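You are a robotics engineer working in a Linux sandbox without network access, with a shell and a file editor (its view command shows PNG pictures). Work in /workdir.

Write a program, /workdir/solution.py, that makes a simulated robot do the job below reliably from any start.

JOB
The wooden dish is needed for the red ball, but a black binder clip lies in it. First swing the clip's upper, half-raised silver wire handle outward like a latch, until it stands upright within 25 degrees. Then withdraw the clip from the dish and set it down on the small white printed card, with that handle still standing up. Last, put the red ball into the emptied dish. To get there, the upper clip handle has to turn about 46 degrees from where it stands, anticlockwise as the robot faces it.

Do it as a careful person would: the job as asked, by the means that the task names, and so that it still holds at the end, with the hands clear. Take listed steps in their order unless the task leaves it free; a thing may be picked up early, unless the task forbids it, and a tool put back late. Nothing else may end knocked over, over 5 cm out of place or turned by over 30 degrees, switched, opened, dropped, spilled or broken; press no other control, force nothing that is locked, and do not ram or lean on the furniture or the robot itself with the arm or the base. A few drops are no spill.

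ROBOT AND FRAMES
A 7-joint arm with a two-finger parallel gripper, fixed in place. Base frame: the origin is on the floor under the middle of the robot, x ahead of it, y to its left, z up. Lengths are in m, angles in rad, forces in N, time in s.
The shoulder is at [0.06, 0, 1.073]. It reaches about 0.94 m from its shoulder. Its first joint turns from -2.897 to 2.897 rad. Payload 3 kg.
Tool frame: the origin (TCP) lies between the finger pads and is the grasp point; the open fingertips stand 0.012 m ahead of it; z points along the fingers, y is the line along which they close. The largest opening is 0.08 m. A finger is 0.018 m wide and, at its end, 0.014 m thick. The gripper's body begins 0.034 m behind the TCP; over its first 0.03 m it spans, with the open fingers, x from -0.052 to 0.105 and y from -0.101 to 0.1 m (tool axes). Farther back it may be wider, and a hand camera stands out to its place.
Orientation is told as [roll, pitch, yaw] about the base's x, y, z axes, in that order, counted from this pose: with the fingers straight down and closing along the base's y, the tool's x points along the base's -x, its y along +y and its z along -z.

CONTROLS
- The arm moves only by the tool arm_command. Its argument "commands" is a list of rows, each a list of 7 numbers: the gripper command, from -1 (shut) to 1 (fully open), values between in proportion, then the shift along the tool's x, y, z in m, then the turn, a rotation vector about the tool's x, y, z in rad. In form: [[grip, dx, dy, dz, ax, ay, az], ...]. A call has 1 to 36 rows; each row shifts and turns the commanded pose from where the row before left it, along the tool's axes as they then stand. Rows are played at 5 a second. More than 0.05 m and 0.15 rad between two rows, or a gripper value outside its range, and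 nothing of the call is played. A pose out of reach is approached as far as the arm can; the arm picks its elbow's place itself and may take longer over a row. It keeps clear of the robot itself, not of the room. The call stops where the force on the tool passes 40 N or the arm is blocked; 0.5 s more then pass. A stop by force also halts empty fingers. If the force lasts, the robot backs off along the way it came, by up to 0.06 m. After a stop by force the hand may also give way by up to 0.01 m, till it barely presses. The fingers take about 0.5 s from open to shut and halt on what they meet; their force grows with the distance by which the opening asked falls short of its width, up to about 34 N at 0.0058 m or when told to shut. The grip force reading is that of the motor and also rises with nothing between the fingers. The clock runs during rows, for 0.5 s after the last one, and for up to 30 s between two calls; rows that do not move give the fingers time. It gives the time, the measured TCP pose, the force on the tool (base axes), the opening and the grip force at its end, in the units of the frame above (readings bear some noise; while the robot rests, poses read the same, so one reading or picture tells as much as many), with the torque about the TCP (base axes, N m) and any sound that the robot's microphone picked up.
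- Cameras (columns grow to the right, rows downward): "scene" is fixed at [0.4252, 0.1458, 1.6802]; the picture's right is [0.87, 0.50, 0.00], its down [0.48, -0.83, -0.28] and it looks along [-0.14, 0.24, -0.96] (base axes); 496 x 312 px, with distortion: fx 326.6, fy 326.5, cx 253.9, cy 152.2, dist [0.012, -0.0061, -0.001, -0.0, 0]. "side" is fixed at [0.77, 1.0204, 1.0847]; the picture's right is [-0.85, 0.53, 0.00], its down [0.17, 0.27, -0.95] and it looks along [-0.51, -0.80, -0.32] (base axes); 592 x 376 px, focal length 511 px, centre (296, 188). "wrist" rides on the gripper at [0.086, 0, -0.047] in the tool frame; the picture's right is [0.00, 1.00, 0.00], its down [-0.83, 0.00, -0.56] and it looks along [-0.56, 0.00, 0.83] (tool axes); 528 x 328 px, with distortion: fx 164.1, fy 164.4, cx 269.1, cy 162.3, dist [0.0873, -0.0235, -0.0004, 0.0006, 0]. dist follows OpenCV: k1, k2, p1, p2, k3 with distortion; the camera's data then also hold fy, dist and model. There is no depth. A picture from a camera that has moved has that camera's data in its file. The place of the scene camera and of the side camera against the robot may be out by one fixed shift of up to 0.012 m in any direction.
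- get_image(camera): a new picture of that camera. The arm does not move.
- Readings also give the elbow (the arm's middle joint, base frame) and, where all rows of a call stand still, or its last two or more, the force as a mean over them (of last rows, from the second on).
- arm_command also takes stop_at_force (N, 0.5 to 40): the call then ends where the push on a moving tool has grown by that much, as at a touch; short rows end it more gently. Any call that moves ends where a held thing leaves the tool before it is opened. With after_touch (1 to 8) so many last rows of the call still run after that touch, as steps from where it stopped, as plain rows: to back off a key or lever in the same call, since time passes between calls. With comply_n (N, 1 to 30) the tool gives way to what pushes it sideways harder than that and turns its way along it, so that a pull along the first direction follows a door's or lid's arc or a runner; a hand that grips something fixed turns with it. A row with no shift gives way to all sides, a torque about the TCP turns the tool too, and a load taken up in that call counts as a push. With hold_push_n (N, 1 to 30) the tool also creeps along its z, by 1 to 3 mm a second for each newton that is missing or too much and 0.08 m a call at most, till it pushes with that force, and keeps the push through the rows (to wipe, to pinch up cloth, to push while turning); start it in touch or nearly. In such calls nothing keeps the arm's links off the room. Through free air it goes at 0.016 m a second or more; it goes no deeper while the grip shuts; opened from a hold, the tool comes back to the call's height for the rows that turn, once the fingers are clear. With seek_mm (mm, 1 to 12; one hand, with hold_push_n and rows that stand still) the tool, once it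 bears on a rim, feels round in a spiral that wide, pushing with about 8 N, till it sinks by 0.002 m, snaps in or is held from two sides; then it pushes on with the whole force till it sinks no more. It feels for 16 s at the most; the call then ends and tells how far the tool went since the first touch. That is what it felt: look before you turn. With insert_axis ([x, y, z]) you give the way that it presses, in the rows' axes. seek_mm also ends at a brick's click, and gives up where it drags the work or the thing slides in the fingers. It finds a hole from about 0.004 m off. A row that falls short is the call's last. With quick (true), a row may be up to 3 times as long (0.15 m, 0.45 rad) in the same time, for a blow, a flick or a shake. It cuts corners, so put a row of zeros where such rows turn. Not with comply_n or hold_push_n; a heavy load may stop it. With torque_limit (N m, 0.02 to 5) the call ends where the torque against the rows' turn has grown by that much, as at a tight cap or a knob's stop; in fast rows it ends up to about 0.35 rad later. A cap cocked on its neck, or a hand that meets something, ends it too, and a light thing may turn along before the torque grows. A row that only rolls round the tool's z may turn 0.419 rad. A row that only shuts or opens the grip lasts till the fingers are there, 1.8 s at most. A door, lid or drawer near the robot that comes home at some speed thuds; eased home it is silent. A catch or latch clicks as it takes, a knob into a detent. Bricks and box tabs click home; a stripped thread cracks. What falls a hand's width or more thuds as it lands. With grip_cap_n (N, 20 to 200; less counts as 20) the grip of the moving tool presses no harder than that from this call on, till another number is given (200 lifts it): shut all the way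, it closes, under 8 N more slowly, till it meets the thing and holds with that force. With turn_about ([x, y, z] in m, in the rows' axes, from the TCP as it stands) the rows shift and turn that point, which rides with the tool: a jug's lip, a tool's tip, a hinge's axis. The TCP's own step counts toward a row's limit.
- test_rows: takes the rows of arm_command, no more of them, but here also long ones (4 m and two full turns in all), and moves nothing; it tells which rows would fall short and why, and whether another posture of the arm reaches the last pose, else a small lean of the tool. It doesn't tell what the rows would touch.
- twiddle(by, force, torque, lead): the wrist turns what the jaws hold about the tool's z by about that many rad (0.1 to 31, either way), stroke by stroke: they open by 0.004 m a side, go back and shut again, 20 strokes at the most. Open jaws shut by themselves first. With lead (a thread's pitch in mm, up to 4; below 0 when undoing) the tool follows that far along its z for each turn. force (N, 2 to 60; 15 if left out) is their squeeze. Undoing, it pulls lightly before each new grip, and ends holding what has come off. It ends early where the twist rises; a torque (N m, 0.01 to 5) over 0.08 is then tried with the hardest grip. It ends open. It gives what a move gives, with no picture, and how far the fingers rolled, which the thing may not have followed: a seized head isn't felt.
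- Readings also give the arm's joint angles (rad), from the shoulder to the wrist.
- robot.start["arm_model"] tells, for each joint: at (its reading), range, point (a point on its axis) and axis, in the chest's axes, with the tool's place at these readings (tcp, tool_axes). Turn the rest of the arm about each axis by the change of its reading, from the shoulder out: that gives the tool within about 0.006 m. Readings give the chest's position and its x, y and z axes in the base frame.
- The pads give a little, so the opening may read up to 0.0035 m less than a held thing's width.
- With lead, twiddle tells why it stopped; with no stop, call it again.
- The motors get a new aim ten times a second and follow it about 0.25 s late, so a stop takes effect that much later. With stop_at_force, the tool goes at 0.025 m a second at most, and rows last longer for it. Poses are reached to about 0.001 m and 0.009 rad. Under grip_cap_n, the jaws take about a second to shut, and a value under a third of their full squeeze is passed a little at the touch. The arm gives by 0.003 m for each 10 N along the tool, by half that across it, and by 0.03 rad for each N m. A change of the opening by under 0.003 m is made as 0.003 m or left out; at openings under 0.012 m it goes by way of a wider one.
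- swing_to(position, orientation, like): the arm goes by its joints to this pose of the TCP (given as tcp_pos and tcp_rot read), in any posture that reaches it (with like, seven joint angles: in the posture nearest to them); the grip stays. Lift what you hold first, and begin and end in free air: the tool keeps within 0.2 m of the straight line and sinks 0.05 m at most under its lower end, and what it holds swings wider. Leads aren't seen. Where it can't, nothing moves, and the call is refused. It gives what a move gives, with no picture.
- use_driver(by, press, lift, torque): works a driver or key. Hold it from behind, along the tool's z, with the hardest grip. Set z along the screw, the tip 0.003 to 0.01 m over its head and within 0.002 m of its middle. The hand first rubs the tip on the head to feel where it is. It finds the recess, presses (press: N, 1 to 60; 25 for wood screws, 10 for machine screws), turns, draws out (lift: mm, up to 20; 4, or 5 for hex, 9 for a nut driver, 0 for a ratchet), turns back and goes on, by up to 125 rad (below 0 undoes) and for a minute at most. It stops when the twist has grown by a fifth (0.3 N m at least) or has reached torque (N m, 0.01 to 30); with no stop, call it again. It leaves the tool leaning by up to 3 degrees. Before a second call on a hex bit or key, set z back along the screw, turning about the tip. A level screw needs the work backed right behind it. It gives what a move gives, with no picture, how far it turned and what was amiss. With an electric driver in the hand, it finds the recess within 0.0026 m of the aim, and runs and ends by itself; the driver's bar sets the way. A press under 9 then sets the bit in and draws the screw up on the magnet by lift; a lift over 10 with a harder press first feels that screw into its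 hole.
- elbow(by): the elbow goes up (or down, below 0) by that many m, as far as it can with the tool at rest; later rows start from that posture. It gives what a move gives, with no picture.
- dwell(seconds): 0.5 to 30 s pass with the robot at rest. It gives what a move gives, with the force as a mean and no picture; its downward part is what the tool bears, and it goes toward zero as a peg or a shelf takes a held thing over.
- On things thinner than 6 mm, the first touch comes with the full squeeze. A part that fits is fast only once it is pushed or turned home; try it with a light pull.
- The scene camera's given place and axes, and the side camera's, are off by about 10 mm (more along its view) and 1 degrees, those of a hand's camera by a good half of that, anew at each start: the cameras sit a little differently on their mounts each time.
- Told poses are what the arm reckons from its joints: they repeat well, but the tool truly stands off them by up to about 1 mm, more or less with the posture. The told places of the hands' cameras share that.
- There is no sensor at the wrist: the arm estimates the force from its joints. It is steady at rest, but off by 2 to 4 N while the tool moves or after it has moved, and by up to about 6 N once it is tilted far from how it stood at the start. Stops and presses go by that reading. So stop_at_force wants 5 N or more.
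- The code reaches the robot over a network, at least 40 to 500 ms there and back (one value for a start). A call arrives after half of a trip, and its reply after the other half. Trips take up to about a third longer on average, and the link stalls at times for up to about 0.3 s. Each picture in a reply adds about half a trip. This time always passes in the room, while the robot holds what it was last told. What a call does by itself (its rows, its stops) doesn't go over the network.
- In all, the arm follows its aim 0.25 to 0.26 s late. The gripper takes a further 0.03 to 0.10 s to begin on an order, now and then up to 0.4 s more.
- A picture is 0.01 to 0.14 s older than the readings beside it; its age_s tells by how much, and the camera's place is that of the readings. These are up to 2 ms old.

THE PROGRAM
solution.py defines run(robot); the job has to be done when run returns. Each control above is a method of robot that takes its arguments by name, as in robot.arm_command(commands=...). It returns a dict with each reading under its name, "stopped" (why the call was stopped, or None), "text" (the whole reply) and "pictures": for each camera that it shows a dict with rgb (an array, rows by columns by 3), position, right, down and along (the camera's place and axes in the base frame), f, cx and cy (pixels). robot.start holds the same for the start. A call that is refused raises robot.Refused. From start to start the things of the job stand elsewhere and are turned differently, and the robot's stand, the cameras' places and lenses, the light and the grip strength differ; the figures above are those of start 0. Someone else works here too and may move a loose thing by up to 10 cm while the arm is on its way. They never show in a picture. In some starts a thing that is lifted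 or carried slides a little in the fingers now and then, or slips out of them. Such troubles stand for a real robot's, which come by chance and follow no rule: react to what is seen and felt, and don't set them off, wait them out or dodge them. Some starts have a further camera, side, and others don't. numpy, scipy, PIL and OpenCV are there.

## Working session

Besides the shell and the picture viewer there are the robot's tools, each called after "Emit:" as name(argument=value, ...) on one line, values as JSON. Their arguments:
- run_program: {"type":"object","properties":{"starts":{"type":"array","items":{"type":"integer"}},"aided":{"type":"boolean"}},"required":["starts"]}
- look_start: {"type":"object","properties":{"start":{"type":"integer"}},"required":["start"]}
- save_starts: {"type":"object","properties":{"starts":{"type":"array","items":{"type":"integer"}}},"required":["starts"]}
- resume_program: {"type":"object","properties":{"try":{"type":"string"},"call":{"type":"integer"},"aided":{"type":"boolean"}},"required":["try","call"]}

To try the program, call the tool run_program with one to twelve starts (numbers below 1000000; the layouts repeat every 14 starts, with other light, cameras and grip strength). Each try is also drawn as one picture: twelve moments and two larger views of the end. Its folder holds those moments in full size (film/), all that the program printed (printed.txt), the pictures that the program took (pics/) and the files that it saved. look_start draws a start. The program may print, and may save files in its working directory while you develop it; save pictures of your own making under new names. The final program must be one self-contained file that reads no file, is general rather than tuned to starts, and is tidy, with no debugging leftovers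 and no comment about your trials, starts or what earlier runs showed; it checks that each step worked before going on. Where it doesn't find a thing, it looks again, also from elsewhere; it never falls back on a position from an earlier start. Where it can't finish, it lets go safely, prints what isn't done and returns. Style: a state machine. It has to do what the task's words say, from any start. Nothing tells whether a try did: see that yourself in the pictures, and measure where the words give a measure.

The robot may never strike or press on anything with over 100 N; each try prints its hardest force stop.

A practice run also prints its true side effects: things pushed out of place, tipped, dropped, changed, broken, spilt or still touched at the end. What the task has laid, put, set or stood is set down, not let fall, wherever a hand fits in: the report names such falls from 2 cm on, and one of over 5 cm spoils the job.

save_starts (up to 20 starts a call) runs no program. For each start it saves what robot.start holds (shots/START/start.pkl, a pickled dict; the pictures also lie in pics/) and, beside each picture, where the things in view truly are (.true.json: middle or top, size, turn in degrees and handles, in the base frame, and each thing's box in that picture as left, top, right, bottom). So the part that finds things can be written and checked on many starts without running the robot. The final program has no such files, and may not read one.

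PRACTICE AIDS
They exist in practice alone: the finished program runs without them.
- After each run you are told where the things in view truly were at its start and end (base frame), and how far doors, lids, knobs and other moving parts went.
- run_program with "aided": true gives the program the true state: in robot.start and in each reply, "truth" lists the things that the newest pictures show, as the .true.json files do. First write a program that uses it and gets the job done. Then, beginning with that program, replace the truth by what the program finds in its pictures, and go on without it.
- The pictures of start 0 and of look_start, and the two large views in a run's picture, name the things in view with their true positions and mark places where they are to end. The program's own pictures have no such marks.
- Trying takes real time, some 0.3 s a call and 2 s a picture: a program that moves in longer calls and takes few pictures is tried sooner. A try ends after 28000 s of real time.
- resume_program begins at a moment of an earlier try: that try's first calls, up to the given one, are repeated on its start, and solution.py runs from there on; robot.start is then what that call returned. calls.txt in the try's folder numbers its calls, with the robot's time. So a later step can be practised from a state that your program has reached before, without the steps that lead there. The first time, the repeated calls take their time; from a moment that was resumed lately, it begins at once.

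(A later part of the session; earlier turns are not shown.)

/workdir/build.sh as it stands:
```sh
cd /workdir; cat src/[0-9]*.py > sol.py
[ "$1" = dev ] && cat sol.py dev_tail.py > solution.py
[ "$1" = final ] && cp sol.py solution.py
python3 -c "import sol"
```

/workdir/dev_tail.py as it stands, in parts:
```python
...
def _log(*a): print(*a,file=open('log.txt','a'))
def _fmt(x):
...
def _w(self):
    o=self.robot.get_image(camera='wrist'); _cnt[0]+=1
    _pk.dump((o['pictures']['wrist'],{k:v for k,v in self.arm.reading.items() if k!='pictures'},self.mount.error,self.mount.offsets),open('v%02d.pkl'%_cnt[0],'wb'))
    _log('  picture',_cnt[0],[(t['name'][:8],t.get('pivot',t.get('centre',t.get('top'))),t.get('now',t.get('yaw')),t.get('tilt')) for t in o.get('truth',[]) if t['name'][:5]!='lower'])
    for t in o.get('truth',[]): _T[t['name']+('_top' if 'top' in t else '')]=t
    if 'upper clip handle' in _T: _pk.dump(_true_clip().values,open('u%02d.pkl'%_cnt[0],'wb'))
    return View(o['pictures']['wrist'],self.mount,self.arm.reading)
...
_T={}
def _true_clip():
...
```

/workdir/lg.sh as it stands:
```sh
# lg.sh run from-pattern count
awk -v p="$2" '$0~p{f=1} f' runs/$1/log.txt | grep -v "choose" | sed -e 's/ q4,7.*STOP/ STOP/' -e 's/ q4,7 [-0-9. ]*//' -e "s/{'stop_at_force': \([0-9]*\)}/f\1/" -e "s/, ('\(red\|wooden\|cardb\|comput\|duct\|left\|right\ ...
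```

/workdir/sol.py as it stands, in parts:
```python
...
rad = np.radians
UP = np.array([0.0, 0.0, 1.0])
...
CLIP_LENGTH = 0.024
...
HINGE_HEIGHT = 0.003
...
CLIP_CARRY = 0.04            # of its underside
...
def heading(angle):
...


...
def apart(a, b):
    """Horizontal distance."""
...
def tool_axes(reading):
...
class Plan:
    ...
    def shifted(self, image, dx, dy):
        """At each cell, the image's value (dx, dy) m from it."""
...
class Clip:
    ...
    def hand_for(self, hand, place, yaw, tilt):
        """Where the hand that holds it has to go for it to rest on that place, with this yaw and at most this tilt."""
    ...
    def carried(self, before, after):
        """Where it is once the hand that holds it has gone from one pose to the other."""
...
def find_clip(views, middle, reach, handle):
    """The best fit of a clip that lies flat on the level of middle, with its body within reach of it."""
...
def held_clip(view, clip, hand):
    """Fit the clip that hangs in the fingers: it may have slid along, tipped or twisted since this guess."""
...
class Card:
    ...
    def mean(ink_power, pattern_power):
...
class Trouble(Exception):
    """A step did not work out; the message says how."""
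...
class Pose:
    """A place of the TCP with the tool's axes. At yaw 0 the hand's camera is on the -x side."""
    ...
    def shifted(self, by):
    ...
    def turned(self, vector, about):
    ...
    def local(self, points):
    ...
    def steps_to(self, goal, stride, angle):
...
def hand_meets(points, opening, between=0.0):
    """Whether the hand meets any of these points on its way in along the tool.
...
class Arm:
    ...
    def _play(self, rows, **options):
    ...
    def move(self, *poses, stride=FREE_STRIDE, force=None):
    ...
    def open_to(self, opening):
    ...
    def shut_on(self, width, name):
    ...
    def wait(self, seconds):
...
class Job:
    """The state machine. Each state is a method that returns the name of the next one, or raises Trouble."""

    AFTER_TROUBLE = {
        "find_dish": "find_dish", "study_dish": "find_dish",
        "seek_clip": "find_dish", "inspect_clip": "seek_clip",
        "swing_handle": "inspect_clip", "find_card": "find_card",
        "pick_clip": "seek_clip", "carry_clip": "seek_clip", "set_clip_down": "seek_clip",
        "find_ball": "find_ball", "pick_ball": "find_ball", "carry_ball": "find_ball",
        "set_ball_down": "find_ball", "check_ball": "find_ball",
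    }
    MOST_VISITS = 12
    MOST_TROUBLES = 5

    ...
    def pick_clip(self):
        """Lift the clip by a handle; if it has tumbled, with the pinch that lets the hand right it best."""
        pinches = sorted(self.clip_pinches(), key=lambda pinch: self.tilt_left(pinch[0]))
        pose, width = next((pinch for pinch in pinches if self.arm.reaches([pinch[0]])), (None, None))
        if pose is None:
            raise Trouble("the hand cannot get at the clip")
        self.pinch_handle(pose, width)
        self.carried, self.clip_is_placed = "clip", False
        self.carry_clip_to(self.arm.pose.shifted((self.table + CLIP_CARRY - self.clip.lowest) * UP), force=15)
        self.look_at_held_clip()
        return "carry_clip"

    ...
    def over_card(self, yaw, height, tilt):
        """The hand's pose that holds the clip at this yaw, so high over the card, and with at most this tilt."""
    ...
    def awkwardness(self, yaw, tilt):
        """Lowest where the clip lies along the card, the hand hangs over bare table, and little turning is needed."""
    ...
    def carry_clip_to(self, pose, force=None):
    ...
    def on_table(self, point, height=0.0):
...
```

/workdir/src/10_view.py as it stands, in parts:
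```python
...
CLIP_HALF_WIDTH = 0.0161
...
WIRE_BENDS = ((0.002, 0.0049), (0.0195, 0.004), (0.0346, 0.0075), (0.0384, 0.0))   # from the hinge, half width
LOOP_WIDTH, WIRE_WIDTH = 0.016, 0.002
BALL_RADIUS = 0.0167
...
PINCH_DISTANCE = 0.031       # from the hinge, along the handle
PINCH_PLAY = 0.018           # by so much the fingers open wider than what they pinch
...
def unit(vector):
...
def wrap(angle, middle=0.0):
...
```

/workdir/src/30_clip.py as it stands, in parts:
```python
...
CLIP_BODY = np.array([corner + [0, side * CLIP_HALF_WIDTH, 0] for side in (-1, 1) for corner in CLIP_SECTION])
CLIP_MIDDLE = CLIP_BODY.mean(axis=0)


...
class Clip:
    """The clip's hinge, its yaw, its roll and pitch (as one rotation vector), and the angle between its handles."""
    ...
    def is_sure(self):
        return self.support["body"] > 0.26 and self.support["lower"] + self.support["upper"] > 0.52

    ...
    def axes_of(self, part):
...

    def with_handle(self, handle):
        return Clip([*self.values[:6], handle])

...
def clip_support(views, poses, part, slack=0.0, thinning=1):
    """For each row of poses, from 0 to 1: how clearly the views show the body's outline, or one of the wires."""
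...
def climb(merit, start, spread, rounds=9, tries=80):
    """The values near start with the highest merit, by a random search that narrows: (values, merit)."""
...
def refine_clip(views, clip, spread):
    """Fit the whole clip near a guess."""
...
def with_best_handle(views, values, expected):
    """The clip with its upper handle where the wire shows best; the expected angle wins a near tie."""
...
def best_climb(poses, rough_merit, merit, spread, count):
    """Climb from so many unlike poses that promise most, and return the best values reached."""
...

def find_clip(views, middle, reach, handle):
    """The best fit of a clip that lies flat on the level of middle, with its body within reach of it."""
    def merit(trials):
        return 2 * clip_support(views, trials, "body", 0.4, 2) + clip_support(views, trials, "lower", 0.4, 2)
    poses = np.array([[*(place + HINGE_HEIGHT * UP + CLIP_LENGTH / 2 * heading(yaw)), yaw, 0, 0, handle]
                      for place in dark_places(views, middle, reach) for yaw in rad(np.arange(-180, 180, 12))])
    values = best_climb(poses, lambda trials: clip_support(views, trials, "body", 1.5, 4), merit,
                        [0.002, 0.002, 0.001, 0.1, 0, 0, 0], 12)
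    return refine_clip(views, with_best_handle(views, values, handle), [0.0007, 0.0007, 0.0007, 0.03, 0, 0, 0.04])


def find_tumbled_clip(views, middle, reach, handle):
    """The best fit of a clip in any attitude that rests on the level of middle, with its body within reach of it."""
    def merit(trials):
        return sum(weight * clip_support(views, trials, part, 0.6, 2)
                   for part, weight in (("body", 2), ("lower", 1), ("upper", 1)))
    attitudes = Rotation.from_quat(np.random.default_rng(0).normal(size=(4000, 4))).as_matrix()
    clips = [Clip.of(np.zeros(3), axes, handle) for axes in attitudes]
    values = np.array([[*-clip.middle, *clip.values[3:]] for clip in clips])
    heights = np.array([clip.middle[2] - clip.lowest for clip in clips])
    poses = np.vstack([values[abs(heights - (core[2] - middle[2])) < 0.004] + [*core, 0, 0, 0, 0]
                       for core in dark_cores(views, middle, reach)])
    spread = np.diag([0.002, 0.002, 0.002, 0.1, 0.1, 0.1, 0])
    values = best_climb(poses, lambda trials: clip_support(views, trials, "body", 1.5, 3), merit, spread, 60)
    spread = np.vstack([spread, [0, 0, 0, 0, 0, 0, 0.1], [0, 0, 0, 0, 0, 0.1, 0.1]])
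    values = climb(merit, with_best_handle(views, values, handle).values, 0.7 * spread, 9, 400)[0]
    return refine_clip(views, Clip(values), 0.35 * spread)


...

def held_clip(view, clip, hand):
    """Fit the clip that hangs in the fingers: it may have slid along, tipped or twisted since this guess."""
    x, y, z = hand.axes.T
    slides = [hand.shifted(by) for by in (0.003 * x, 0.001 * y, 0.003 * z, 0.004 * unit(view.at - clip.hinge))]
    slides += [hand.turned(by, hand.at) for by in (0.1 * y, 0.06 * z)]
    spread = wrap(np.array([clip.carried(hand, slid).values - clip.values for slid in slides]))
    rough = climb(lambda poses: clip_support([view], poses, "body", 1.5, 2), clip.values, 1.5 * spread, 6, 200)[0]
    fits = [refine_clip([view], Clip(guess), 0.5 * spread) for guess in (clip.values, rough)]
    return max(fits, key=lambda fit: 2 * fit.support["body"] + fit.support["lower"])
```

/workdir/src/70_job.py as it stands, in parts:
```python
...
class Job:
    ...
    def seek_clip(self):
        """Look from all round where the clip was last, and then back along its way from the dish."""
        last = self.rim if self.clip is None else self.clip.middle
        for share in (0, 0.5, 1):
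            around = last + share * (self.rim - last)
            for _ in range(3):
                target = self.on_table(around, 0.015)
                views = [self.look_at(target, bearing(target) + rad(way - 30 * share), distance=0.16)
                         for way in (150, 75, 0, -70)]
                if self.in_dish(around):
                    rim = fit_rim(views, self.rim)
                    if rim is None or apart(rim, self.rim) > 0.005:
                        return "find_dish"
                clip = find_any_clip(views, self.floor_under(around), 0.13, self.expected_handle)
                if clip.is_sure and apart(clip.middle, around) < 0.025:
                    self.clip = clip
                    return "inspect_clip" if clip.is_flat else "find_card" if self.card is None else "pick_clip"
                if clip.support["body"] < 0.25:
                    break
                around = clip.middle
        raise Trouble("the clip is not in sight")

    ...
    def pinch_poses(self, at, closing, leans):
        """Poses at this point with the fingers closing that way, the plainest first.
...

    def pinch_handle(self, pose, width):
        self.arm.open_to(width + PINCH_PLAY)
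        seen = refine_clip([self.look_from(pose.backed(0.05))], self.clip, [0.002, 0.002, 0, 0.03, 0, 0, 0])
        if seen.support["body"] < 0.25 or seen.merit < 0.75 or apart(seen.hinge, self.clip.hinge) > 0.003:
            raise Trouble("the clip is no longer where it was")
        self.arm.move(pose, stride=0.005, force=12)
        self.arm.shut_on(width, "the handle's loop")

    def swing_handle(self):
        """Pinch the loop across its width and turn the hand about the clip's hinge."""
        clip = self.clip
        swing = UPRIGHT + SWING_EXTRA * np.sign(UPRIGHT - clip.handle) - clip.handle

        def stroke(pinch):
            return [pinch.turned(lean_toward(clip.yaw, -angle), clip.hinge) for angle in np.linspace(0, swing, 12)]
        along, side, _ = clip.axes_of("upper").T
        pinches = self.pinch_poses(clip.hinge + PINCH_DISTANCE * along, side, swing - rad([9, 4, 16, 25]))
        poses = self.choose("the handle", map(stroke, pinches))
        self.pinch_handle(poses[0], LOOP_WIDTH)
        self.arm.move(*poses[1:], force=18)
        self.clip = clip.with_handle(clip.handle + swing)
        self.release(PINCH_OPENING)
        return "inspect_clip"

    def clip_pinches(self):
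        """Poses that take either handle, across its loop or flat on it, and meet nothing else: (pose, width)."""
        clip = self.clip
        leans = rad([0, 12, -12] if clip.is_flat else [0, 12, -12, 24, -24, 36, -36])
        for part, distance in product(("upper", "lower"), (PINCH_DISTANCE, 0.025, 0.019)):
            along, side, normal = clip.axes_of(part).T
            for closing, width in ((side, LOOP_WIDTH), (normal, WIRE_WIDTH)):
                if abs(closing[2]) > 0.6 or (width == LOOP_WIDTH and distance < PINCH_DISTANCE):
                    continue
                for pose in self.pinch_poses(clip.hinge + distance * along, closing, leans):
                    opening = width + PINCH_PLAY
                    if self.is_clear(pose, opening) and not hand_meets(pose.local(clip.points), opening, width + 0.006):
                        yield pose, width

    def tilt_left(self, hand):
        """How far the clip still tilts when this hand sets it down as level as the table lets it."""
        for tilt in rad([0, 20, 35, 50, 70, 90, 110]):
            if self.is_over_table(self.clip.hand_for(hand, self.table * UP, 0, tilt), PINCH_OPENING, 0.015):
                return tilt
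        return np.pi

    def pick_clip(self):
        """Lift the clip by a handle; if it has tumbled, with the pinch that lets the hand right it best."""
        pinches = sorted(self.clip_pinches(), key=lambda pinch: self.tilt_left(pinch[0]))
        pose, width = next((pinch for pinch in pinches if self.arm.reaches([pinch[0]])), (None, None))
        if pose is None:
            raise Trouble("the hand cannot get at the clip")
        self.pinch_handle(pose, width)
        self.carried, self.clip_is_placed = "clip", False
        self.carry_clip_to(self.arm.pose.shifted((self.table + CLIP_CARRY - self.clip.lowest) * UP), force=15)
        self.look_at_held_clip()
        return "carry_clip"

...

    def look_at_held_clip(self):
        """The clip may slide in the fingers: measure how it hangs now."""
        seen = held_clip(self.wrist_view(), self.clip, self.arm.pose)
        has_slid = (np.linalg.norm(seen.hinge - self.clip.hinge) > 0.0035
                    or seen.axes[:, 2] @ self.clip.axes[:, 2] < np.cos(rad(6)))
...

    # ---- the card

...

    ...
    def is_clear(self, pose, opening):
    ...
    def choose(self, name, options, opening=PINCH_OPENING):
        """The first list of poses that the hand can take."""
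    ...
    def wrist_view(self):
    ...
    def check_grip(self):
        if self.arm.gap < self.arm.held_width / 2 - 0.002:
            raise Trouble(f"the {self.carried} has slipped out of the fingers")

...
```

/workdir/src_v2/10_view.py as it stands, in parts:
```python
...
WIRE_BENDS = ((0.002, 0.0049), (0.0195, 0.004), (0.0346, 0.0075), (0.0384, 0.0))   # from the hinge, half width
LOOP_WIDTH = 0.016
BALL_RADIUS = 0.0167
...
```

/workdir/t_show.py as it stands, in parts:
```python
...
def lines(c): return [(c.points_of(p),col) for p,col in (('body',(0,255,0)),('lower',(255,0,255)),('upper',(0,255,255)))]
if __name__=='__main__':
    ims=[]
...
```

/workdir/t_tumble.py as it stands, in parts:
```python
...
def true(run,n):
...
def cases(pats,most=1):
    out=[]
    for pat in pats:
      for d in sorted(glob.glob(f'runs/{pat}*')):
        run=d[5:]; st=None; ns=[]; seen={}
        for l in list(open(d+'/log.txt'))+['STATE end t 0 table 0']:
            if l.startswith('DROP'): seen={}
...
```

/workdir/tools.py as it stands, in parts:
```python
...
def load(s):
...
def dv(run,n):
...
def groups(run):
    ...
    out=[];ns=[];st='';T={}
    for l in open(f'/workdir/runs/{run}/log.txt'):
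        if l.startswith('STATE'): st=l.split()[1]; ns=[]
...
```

View /workdir/pics/z.png

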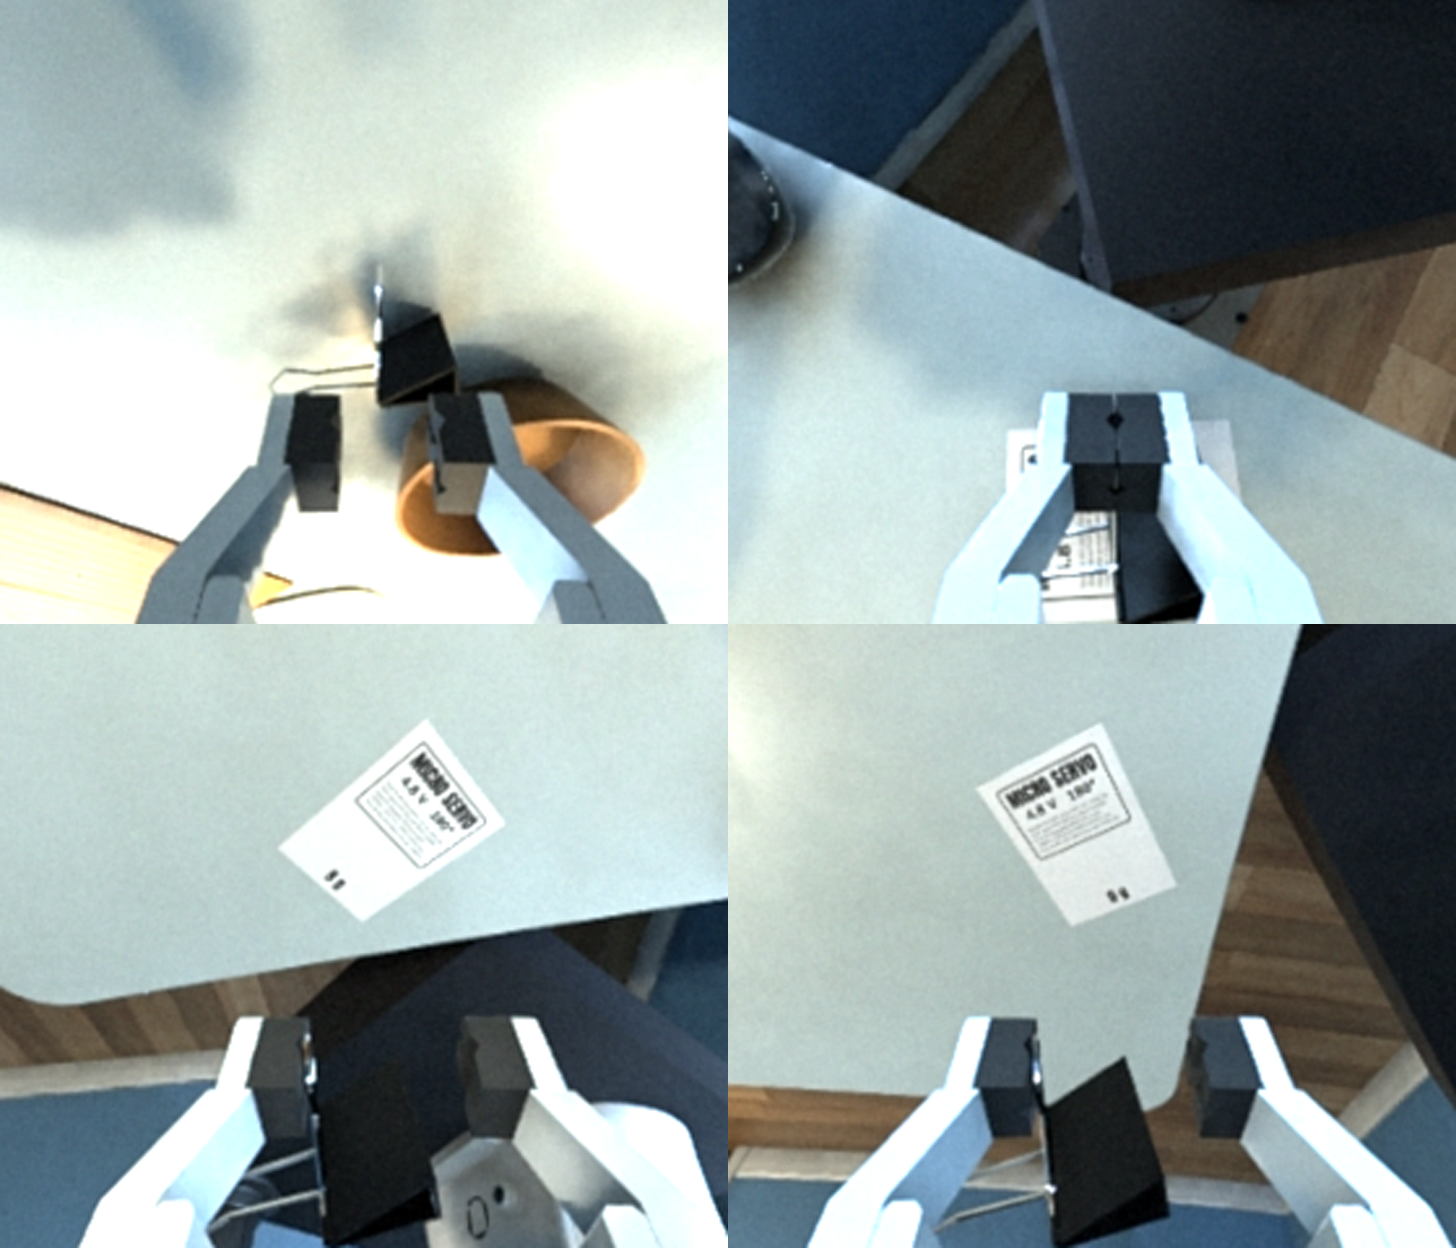

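```bash
cd /workdir && sh lg.sh 013_start4 "STATE pick_clip" 24 200; cat > t_insp.py <<'EOF'
import sys,sol,numpy as np,glob,time
from tools import *
from multiprocessing import Pool
import ast
def cases(pats):
    out=[]
    for pat in pats:
      for d in sorted(glob.glob(f'runs/{pat}*')):
        run=d[5:]; st=None; ns=[]; k=0
        for l in list(open(d+'/log.txt'))+['STATE end t 0 table 0']:
            if l.startswith('STATE'):
                if st=='inspect_clip' and len(ns)==2 and k==0: out.append((run,ns,table,T)); k+=1
                st=l.split()[1]; ns=[]; table=float(l.split()[-1]) if 'None' not in l else 0
            if l.startswith('  picture'):
                ns.append(int(l.split()[1]))
                for t in ast.literal_eval(l[l.index('['):]):
                    if t[0]=='upper cl': T=t
    return out
def one(a):
    run,ns,table,T=a
    V=[dv(run,n) for n in ns]; h=np.array(T[1]); mid=h-0.016*sol.heading(np.radians(-45))+[.0011,-.0007,0]; mid[2]=table+0.004
    t=time.time(); c=sol.find_clip(V,mid,0.018,np.radians(96))
    return run,1e3*np.linalg.norm(c.hinge-h),np.degrees(c.yaw)+45,np.degrees(c.handle)-6.5-T[2],*c.support.values(),time.time()-t
if __name__=='__main__':
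    with Pool(2) as P: R=P.map(one,cases(sys.argv[1:]))
    A=np.array([r[1:] for r in R]); bad=(A[:,0]>3.5)|(abs(A[:,2])>8)
    print(len(R),'bad',bad.sum()); [print(r[0],np.round(r[1:],2)) for r,b in zip(R,bad) if b]
    print('min',A[~bad].min(0),'\nmax',A[~bad].max(0))
EOF
OMP_NUM_THREADS=1 python3 t_insp.py 009 010 011 012 013
```

```text
STATE pick_clip t 54.8 table 0.7492
  move 24 {} Pose([0.4169 0.6017 0.8367] yaw -45 lean [ 0. -0.]) gap 0.0343 F [1.0, 0.6, 2.9]
  picture 11 [('upper cl', [0.419, 0.599, 0.757], 89.2, None), ('binder c', [0.41, 0.608, 0.76], -135.0, 0), ('white ca', [0.262, 0.519, 0.75], -28.0, 0), ('binder c', [0.402, 0.617, 0.766], -0.0, Non
  move 11 f12 Pose([0.4163 0.602  0.787 ] yaw -45 lean [-0.  0.]) gap 0.0343 F [-0.2, -0.1, 2.7]
  move 1 {'grip_cap_n': 20} Pose([0.4161 0.6015 0.7874] yaw -45 lean [-0.  0.]) gap 0.0162 F [0.6, -1.3, 1.6]
  move 4 f15 Pose([0.4165 0.602  0.8234] yaw -45 lean [-0.  0.]) gap 0.0162 F [0.9, 0.1, -0.2]
  picture 12 [('upper cl', [0.42, 0.599, 0.793], 89.3, None), ('binder c', [0.411, 0.608, 0.796], -135.0, 1), ('white ca', [0.262, 0.519, 0.75], -28.0, 0), ('binder c', [0.403, 0.616, 0.802], -0.0, No
     held_clip Clip([0.4213 0.5984 0.7925] yaw -46.8 roll 0.0 pitch -11.3 handle 96.5 {'body': 0.37, 'lower': 0.53, 'upper': 0.54})
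STATE carry_clip t 68.7 table 0.7492
  move 17 {} Pose([0.2631 0.52   0.8272] yaw 61 lean [ 0. -1.]) gap 0.0162 F [1.4, -1.0, 0.3]
  picture 13 [('upper cl', [0.265, 0.524, 0.797], 89.1, None), ('binder c', [0.259, 0.513, 0.8], -29.0, 0), ('white ca', [0.262, 0.519, 0.75], -28.0, 0), ('binder c', [0.253, 0.503, 0.806], -0.0, None
     held_clip Clip([0.2653 0.5245 0.7974] yaw 60.5 roll -0.3 pitch -10.6 handle 96.5 {'body': 0.8, 'lower': 0.52, 'upper': 0.55})
  picture 14 [('upper cl', [0.265, 0.524, 0.797], 89.1, None), ('binder c', [0.259, 0.513, 0.8], -29.0, 0), ('white ca', [0.262, 0.519, 0.75], -28.0, 0), ('binder c', [0.253, 0.503, 0.806], -0.0, None
     spot_card [0.607, Card([0.262 0.519 0.749] 60)]
     spot_card [0.607, Card([0.262 0.519 0.749] 60)]
STATE set_clip_down t 73.5 table 0.7492
  move 3 {} Pose([0.2663 0.5252 0.8239] yaw 61 lean [-10.   6.]) gap 0.0162 F [0.6, -1.2, 0.8]
  move 3 f12 Pose([0.2671 0.5251 0.8014] yaw 61 lean [-10.   6.]) gap 0.0162 F [0.2, -0.2, 1.4]
  picture 15 [('upper cl', [0.266, 0.524, 0.77], 89.0, None), ('binder c', [0.261, 0.514, 0.776], -29.0, 11), ('white ca', [0.262, 0.519, 0.75], -28.0, 0), ('binder c', [0.256, 0.504, 0.785], -0.0, No
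     held_clip Clip([0.2661 0.5233 0.7712] yaw 59.2 roll -0.0 pitch 6.0 handle 96.5 {'body': 0.74, 'lower': 0.41, 'upper': 0.69})
  move 14 f6 Pose([0.2655 0.5244 0.7841] yaw 62 lean [-5.  2.]) gap 0.0162 F [0.7, -0.8, 6.8]
  move 1 {} Pose([0.2648 0.5239 0.7821] yaw 62 lean [-5.  2.]) gap 0.0343 F [0.6, 1.3, 1.7]
  move 10 f15 Pose([0.2644 0.5241 0.8212] yaw 62 lean [-5.  2.]) gap 0.0343 F [0.6, -0.2, 0.2]
STATE inspect_clip t 85.2 table 0.7492
37 bad 9
009_start15 [ 7.86 29.26 -5.68  0.36  0.15  0.16  0.5 ]
009_start16 [ 8.59 25.88 -7.89  0.35  0.23  0.16  0.5 ]
009_start17 [ 7.75 23.26 -4.17  0.37  0.2   0.14  0.49]
009_start18 [  8.57  31.22 -22.13   0.33   0.21   0.3    0.45]
010_start102 [  8.21  30.69 -12.1    0.41   0.21   0.2    0.4 ]
010_start29 [ 8.02 31.08 -7.65  0.37  0.19  0.24  0.43]
012_start5 [ 7.51 26.4  -8.79  0.35  0.22  0.2   0.38]
013_start0 [ 7.29 27.77 -9.8   0.34  0.16  0.15  0.37]
013_start2 [  7.47  27.47 -11.93   0.37   0.17   0.16   0.35]
min [ 0.24 -0.93  0.    0.35  0.48  0.35  0.36] 
max [2.56 6.28 2.   0.5  0.79 0.65 0.51]
```

```bash
cd /workdir && python3 - <<'EOF'
p='src/30_clip.py'; s=open(p).read()
old=s[s.index('def find_clip('):s.index('def find_tumbled_clip')]
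new='''def find_clip(views, middle, reach, handle):
    """The best fit of a clip that lies flat on the level of middle, with its body within reach of it."""
    def merit(trials, slack=0.4, thinning=2):
        return sum(weight * clip_support(views, trials, part, slack, thinning)
                   for part, weight in (("body", 2), ("lower", 1)))
    poses = np.array([[*(place + HINGE_HEIGHT * UP + CLIP_LENGTH / 2 * heading(yaw)), yaw, 0, 0, handle]
                      for place in dark_places(views, middle, reach) for yaw in rad(np.arange(-180, 180, 8))])
    values = best_climb(poses, lambda trials: merit(trials, 1.2, 3), merit, [0.002, 0.002, 0.001, 0.1, 0, 0, 0], 30)
    return refine_clip(views, with_best_handle(views, values, handle), [0.0007, 0.0007, 0.0007, 0.03, 0, 0, 0.04])


'''
s=s.replace(old,new)
s=s.replace('''self.support["body"] > 0.26 and self.support["lower"] + self.support["upper"] > 0.52''','''self.support["body"] > 0.28 and self.support["lower"] + self.support["upper"] > 0.55''')
open(p,'w').write(s)
EOF
sh build.sh; OMP_NUM_THREADS=1 python3 t_insp.py 009 010 011 012 013
cat > t_study.py <<'EOF'
import sys,sol,numpy as np,glob,time,ast,pickle
from tools import *
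from multiprocessing import Pool
def one(d):
    run=d[5:]; L=open(d+'/log.txt').read().split('\n')
    i=[k for k,l in enumerate(L) if l.startswith('STATE study')][0]; j=[k for k,l in enumerate(L) if l.startswith('STATE') and k>i][0]
    P=[l for l in L[i:j] if l.startswith('  picture')]; ns=[int(l.split()[1]) for l in P]
    T=[t for l in P for t in ast.literal_eval(l[l.index('['):]) if t[0]=='upper cl'][0]
    rim=np.array([l for l in L[i:j] if 'fit_rim' in l][0].split('[')[1].split(']')[0].split(),float)
    V=[dv(run,n) for n in ns]; m=dv(run,ns[-1]+1).mount
    for v in V: v.mount=m
    t=time.time(); c=sol.find_clip(V,rim-[0,0,sol.RIM_HEIGHT-sol.DISH_FLOOR],0.03,sol.HALF_RAISED)
    return run,1e3*np.linalg.norm(c.hinge-T[1]),np.degrees(c.yaw)+45,np.degrees(c.handle)-6.5-T[2],*c.support.values(),time.time()-t
if __name__=='__main__':
    with Pool(2) as P: R=P.map(one,[d for p in sys.argv[1:] for d in sorted(glob.glob(f'runs/{p}*'))])
    A=np.array([r[1:] for r in R]); bad=(A[:,0]>3.5)|(abs(A[:,3-1])>8)
    print(len(R),'bad',bad.sum()); [print(r[0],np.round(r[1:],2)) for r,b in zip(R,bad) if b]
    print('min',A[~bad].min(0),'\nmax',A[~bad].max(0))
EOF
OMP_NUM_THREADS=1 python3 t_study.py 009 010 011 012 013
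```

```text
37 bad 0
min [ 0.29 -1.01  0.21  0.35  0.49  0.3   0.71] 
max [2.52 6.21 1.39 0.5  0.79 0.65 0.92]multiprocessing.pool.RemoteTraceback: 
"""
Traceback (most recent call last):
  File "/workdir/t_study.py", line 8, in one
    T=[t for l in P for t in ast.literal_eval(l[l.index('['):]) if t[0]=='upper cl'][0]
      ~~~~~~~~~~~~~~~~~~~~~~~~~~~~~~~~~~~~~~~~~~~~~~~~~~~~~~~~~~~~~~~~~~~~~~~~~~~~~~^^^
IndexError: list index out of range
"""

The above exception was the direct cause of the following exception:

Traceback (most recent call last):
  File "/workdir/t_study.py", line 15, in <module>
    with Pool(2) as P: R=P.map(one,[d for p in sys.argv[1:] for d in sorted(glob.glob(f'runs/{p}*'))])
                         ~~~~~^^^^^^^^^^^^^^^^^^^^^^^^^^^^^^^^^^^^^^^^^^^^^^^^^^^^^^^^^^^^^^^^^^^^^^^^
IndexError: list index out of range
```

```bash
cd /workdir && sed -i "s/T=\[t for l in P for t in ast.literal_eval(l\[l.index('\['):\]) if t\[0\]=='upper cl'\]\[0\]/T=[t for l in L if l.startswith('  picture') for t in ast.literal_eval(l[l.index('['):]) if t[0]=='upper cl'][0]/" t_study.py && OMP_NUM_THREADS=1 python3 t_study.py 009 010 011 012 013
cat > t_held.py <<'EOF'
import sys,sol,numpy as np,glob,time,ast,pickle,os
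from tools import *
from t_tumble import true
from multiprocessing import Pool
def cases(pats):
    for p in pats:
        for d in sorted(glob.glob(f'runs/{p}*')):
            n=0
            for l in open(d+'/log.txt'):
                if l.startswith('  picture'): n=int(l.split()[1])
                if 'held_clip' in l and true(d[5:],n).tilt<0.6: yield d[5:],n
def M(c): return 2*c.support['body']+c.support['lower']+c.support['upper']
def one(a):
    run,n=a; v=dv(run,n); T=true(run,n); r=pickle.load(open(f'runs/{run}/v{n:02d}.pkl','rb'))[1]
    hand=sol.Pose(r['tcp_pos'],sol.tool_axes(r)); rng=np.random.default_rng(n); out=[]
    for ang,sh in ((0,0),(0.2,0),(-0.2,0),(0,0.006)):
        g=T.carried(hand,hand.turned(ang*hand.axes[:,1],hand.at).shifted(-sh*hand.axes[:,2]+rng.normal(size=3)*0.0007))
        f=sol.held_clip(v,g,hand)
        near=sol.refine_clip([v],g,[0.0008,0.0008,0.0008,0.02,0.01,0.01,0.02])
        out+=[M(f)-M(near),np.degrees(np.arccos(min(1,f.axes[:,2]@T.axes[:,2]))),1e3*np.linalg.norm(f.hinge-T.hinge)]
    return out
if __name__=='__main__':
    with Pool(2) as P: A=np.array(P.map(one,list(cases(sys.argv[1:]))))
    print(len(A))
    for q in (0,10,50,90,100): print(q,np.percentile(A,q,axis=0))
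EOF
OMP_NUM_THREADS=1 python3 t_held.py 011 012 013
```

```text
39
0 [-0.25  0.07  0.4   0.05  0.14  0.38  0.01  0.03  0.32 -0.05  0.12  0.34]
10 [-0.08  0.37  0.61  0.41  0.45  0.72  0.26  0.38  0.76  0.05  0.32  0.75]
50 [0.   1.58 1.29 0.73 1.71 1.69 0.68 3.33 1.68 0.37 2.54 1.85]
90 [ 0.13  4.54  3.17  0.93  7.1   4.43  1.1  10.17  3.97  1.38  7.29  2.81]
100 [ 0.24 11.01  7.03  1.08 18.67 20.82  1.26 11.94  6.42  1.55 14.73 12.07]multiprocessing.pool.RemoteTraceback: 
"""
Traceback (most recent call last):
  File "/workdir/t_study.py", line 9, in one
    rim=np.array([l for l in L[i:j] if 'fit_rim' in l][0].split('[')[1].split(']')[0].split(),float)
                 ~~~~~~~~~~~~~~~~~~~~~~~~~~~~~~~~~~~~~^^^
IndexError: list index out of range
"""

The above exception was the direct cause of the following exception:

Traceback (most recent call last):
  File "/workdir/t_study.py", line 15, in <module>
    with Pool(2) as P: R=P.map(one,[d for p in sys.argv[1:] for d in sorted(glob.glob(f'runs/{p}*'))])
                         ~~~~~^^^^^^^^^^^^^^^^^^^^^^^^^^^^^^^^^^^^^^^^^^^^^^^^^^^^^^^^^^^^^^^^^^^^^^^^
IndexError: list index out of range
```

```bash
cd /workdir && python3 - <<'EOF'
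p='src/30_clip.py'; s=open(p).read()
s=s[:s.index('def held_clip(')]+'''def held_clip(view, clip, hand):
    """The clip in the fingers: as known, unless the view clearly shows that it has slid along, tipped or twisted."""
    x, y, z = hand.axes.T
    slides = [hand.shifted(by) for by in (0.003 * x, 0.001 * y, 0.003 * z, 0.004 * unit(view.at - clip.hinge))]
    slides += [hand.turned(by, hand.at) for by in (0.1 * y, 0.06 * z)]
    spread = wrap(np.array([clip.carried(hand, slid).values - clip.values for slid in slides]))
    rough = climb(lambda poses: clip_support([view], poses, "body", 1.5, 2), clip.values, 1.5 * spread, 6, 200)[0]
    slid = max((refine_clip([view], Clip(guess), 0.5 * spread) for guess in (clip.values, rough)),
               key=lambda fit: fit.merit)
    as_known = refine_clip([view], clip, [0.0008, 0.0008, 0.0008, 0.02, 0.01, 0.01, 0.02])
    return slid if slid.is_sure and slid.merit > as_known.merit + 0.25 else clip
'''
open(p,'w').write(s)

p='src/70_job.py'; s=open(p).read()
a=s.index('    def look_at_held_clip(self):'); b=s.index('    # ---- the card')
s=s[:a]+'''    def look_at_held_clip(self):
        self.clip = held_clip(self.wrist_view(), self.clip, self.arm.pose)

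'''+s[b:]
a=s.index('    def clip_pinches(self):'); b=s.index('    def tilt_left(')
s=s[:a]+'''    def clip_pinches(self):
        """Poses that take the clip and meet nothing else on the way, each with the width that it pinches."""
        leans = rad([0, 12, -12] if self.clip.is_flat else [0, 12, -12, 24, -24, 36, -36])
        for at, closing, width in self.clip.holds():
            opening = width + PINCH_PLAY
            for pose in self.pinch_poses(at, closing, leans) if abs(closing[2]) < 0.6 else ():
                points = pose.local(self.clip.points)
                if self.is_clear(pose, opening) and not hand_meets(points, opening, width + 0.006):
                    yield pose, width

'''+s[b:]
s=s.replace('''        along, side, _ = clip.axes_of("upper").T
        pinches = self.pinch_poses(clip.hinge + PINCH_DISTANCE * along, side, swing - rad([9, 4, 16, 25]))
        poses = self.choose("the handle", map(stroke, pinches))
        self.pinch_handle(poses[0], LOOP_WIDTH)
''','''        loop, closing, width = next(clip.holds())
        poses = self.choose("the handle", map(stroke, self.pinch_poses(loop, closing, swing - rad([9, 4, 16, 25]))))
        self.pinch_handle(poses[0], width)
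''')
s=s.replace('pinch_handle','pinch_clip').replace('''self.arm.shut_on(width, "the handle's loop")''','''self.arm.shut_on(width, "the clip")''')
s=s.replace('"""Lift the clip by a handle; if it has tumbled, with the pinch that lets the hand right it best."""','"""Lift the clip by its upper handle or, if it has tumbled, with the pinch that lets the hand right it best."""')
s=s.replace('''if clip.support["body"] < 0.25:
                    break''','''if clip.merit < 0.7:
                    break''')
s=s.replace("if self.arm.gap < self.arm.held_width / 2 - 0.002:","if self.arm.gap < 0.4 * self.arm.held_width:")
open(p,'w').write(s)
p='src/30_clip.py'; s=open(p).read()
s=s.replace('''    def with_handle(self, handle):''','''    def holds(self):
        """Where it can be pinched, as (point, closing direction, width): across each loop, and along the body."""
        for part in ("upper", "lower"):
            along, side, _ = self.axes_of(part).T
            yield self.hinge + PINCH_DISTANCE * along, side, LOOP_WIDTH
        end = (CLIP_HALF_WIDTH + 0.004) * np.sign(self.axes[2, 1])
        yield self.hinge + self.axes @ [(0.002 - CLIP_LENGTH) / 2, end, 0.002], self.axes[:, 0], CLIP_LENGTH + 0.002

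    def with_handle(self, handle):''')
s=s.replace('''CLIP_MIDDLE = CLIP_BODY.mean(axis=0)
''','')
open(p,'w').write(s)
p='src/10_view.py'; s=open(p).read()
s=s.replace("LOOP_WIDTH, WIRE_WIDTH = 0.016, 0.002","LOOP_WIDTH = 0.016")
open(p,'w').write(s)
s=open('t_study.py').read()
s=s.replace("if l.startswith('STATE study')][0]","if l.startswith('STATE study') and any('fit_rim' in m for m in L[k:k+16])][0]")
open('t_study.py','w').write(s)
EOF
sh build.sh; python3 t_pinch.py 012 013 | grep -A1 "tilt [1-9][0-9]"; OMP_NUM_THREADS=1 python3 t_study.py 009 011 012 013
```

```text
012_start0 25 tilt 102 r 0.016 78 0.1s
    w 0.026000000000000002 left 35 lean [-22.   8.] yaw 253 upper 0.005 lower -0.012
--
012_start2 25 tilt 48 r 0.073 222 0.2s
    w 0.016 left 0 lean [-0.  0.] yaw 96 upper 0.031 lower -0.002
--
012_start2 35 tilt 102 r 0.024 58 0.1s
    w 0.026000000000000002 left 35 lean [-24.   4.] yaw 264 upper 0.005 lower -0.012
--
012_start3 21 tilt 90 r 0.072 185 0.2s
    w 0.016 left 20 lean [  6. -23.] yaw 13 upper 0.031 lower -0.004
--
012_start3 31 tilt 30 r 0.020 46 0.1s
    w 0.016 left 0 lean [ 0. -0.] yaw -19 upper 0.034 lower -0.003
--
012_start3 53 tilt 90 r 0.067 179 0.2s
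    w 0.016 left 20 lean [  6. -23.] yaw 14 upper 0.032 lower -0.003
--
012_start5 13 tilt 90 r 0.091 153 0.2s
    w 0.016 left 20 lean [-32.  17.] yaw 241 upper 0.001 lower 0.037
--
012_start6 13 tilt 90 r 0.067 185 0.2s
    w 0.016 left 20 lean [-13. -20.] yaw -32 upper 0.031 lower -0.004
--
013_start0 27 tilt 102 r 0.019 47 0.1s
    w 0.026000000000000002 left 35 lean [-21.  12.] yaw 245 upper 0.004 lower -0.012
--
013_start2 19 tilt 102 r 0.086 72 0.1s
    w 0.026000000000000002 left 50 lean [ 12. -34.] yaw 189 upper 0.003 lower -0.011
--
013_start3 25 tilt 102 r 0.019 49 0.1s
    w 0.026000000000000002 left 35 lean [-22.   9.] yaw 250 upper 0.005 lower -0.012
--
013_start5 13 tilt 90 r 0.075 166 0.2s
    w 0.016 left 20 lean [30. 20.] yaw 124 upper -0.002 lower 0.031
--
013_start6 13 tilt 102 r 0.091 118 0.1s
    w 0.026000000000000002 left 35 lean [24. -4.] yaw 73 upper 0.003 lower -0.011
28 bad 0
min [ 0.37 -0.87 -0.08  0.38  0.44  0.31  2.17] 
max [2.16 1.85 2.64 0.53 0.68 0.56 2.79]
```

```bash
cd /workdir && python3 - <<'EOF'
p='src/30_clip.py'; s=open(p).read()
s=s.replace("end = (CLIP_HALF_WIDTH + 0.004) * np.sign(self.axes[2, 1])","end = CLIP_HALF_WIDTH * np.sign(self.axes[2, 1])")
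open(p,'w').write(s)
p='src/70_job.py'; s=open(p).read()
s=s.replace("key=lambda pinch: self.tilt_left(pinch[0]))","key=lambda pinch: max(self.tilt_left(pinch[0]), rad(35)))")
open(p,'w').write(s)
EOF
cat > drop_tail.py <<'EOF'

# ---- development: let the clip go near the rim, to see how it lands and whether the program recovers
_DROPS=4
_n=[0]
Job.MOST_VISITS=24; Job.MOST_TROUBLES=6
_cc=Job.carry_clip; _nf=Job.next_for_clip
def _next(self):
    s=_nf(self)
    return 'pick_clip' if s=='find_ball' and _n[0]<_DROPS else 'done' if s=='find_ball' else s
Job.next_for_clip=_next
def _drop(self):
    if _n[0]<_DROPS and self.clip.is_flat:
        rng=np.random.default_rng(int(abs(self.robot.start['pictures']['wrist']['rgb'].astype(int).sum()))+_n[0]+_SEED)
        _n[0]+=1
        yaw=min(self.card.yaw+rad(np.arange(0,360,15)),key=lambda y:self.awkwardness(y,0))
        home=self.clip.hand_for(self.arm.pose,self.on_table(self.rim,CLIP_CARRY),rad(-45),0)
        way=home.steps_to(self.over_card(yaw,CLIP_CARRY,0),0.002,0.02)
        r=rng.uniform(0.028,0.07)
        k=next((i for i,p in enumerate(way) if apart(p.at,self.rim)>r),len(way)-1)
        self.carry_clip_to(way[k]); e=way[min(k+25,len(way)-1)]
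        self.arm.open_to(0.022); self.arm.wait(0.6)
        self.arm.move(e.shifted(0.01*UP))
        self.clip=self.clip.carried(way[k],e)
        self.arm.grip=-1.0; self.arm._play([[-1,0,0,0,0,0,0]])
        for cam in ['scene','wrist']+(['side'] if 'side' in self.first_views else []):
            for t in self.robot.get_image(camera=cam).get('truth',[]): _T[t['name']+('_top' if 'top' in t else '')]=t
        c=_true_clip()
        _log('DROP %d r=%.3f -> %s r=%.3f tilt=%.0f'%(_n[0],r,_fmt(c),apart(c.middle,self.rim),np.degrees(c.tilt)))
        raise Trouble('DROP r=%.3f tilt=%.0f'%(apart(c.middle,self.rim),np.degrees(c.tilt)))
    return _cc(self)
Job.carry_clip=_drop
_SEED=100
EOF
sh build.sh; cat sol.py dev_tail.py drop_tail.py > solution.py
```

```text
(no output)
```

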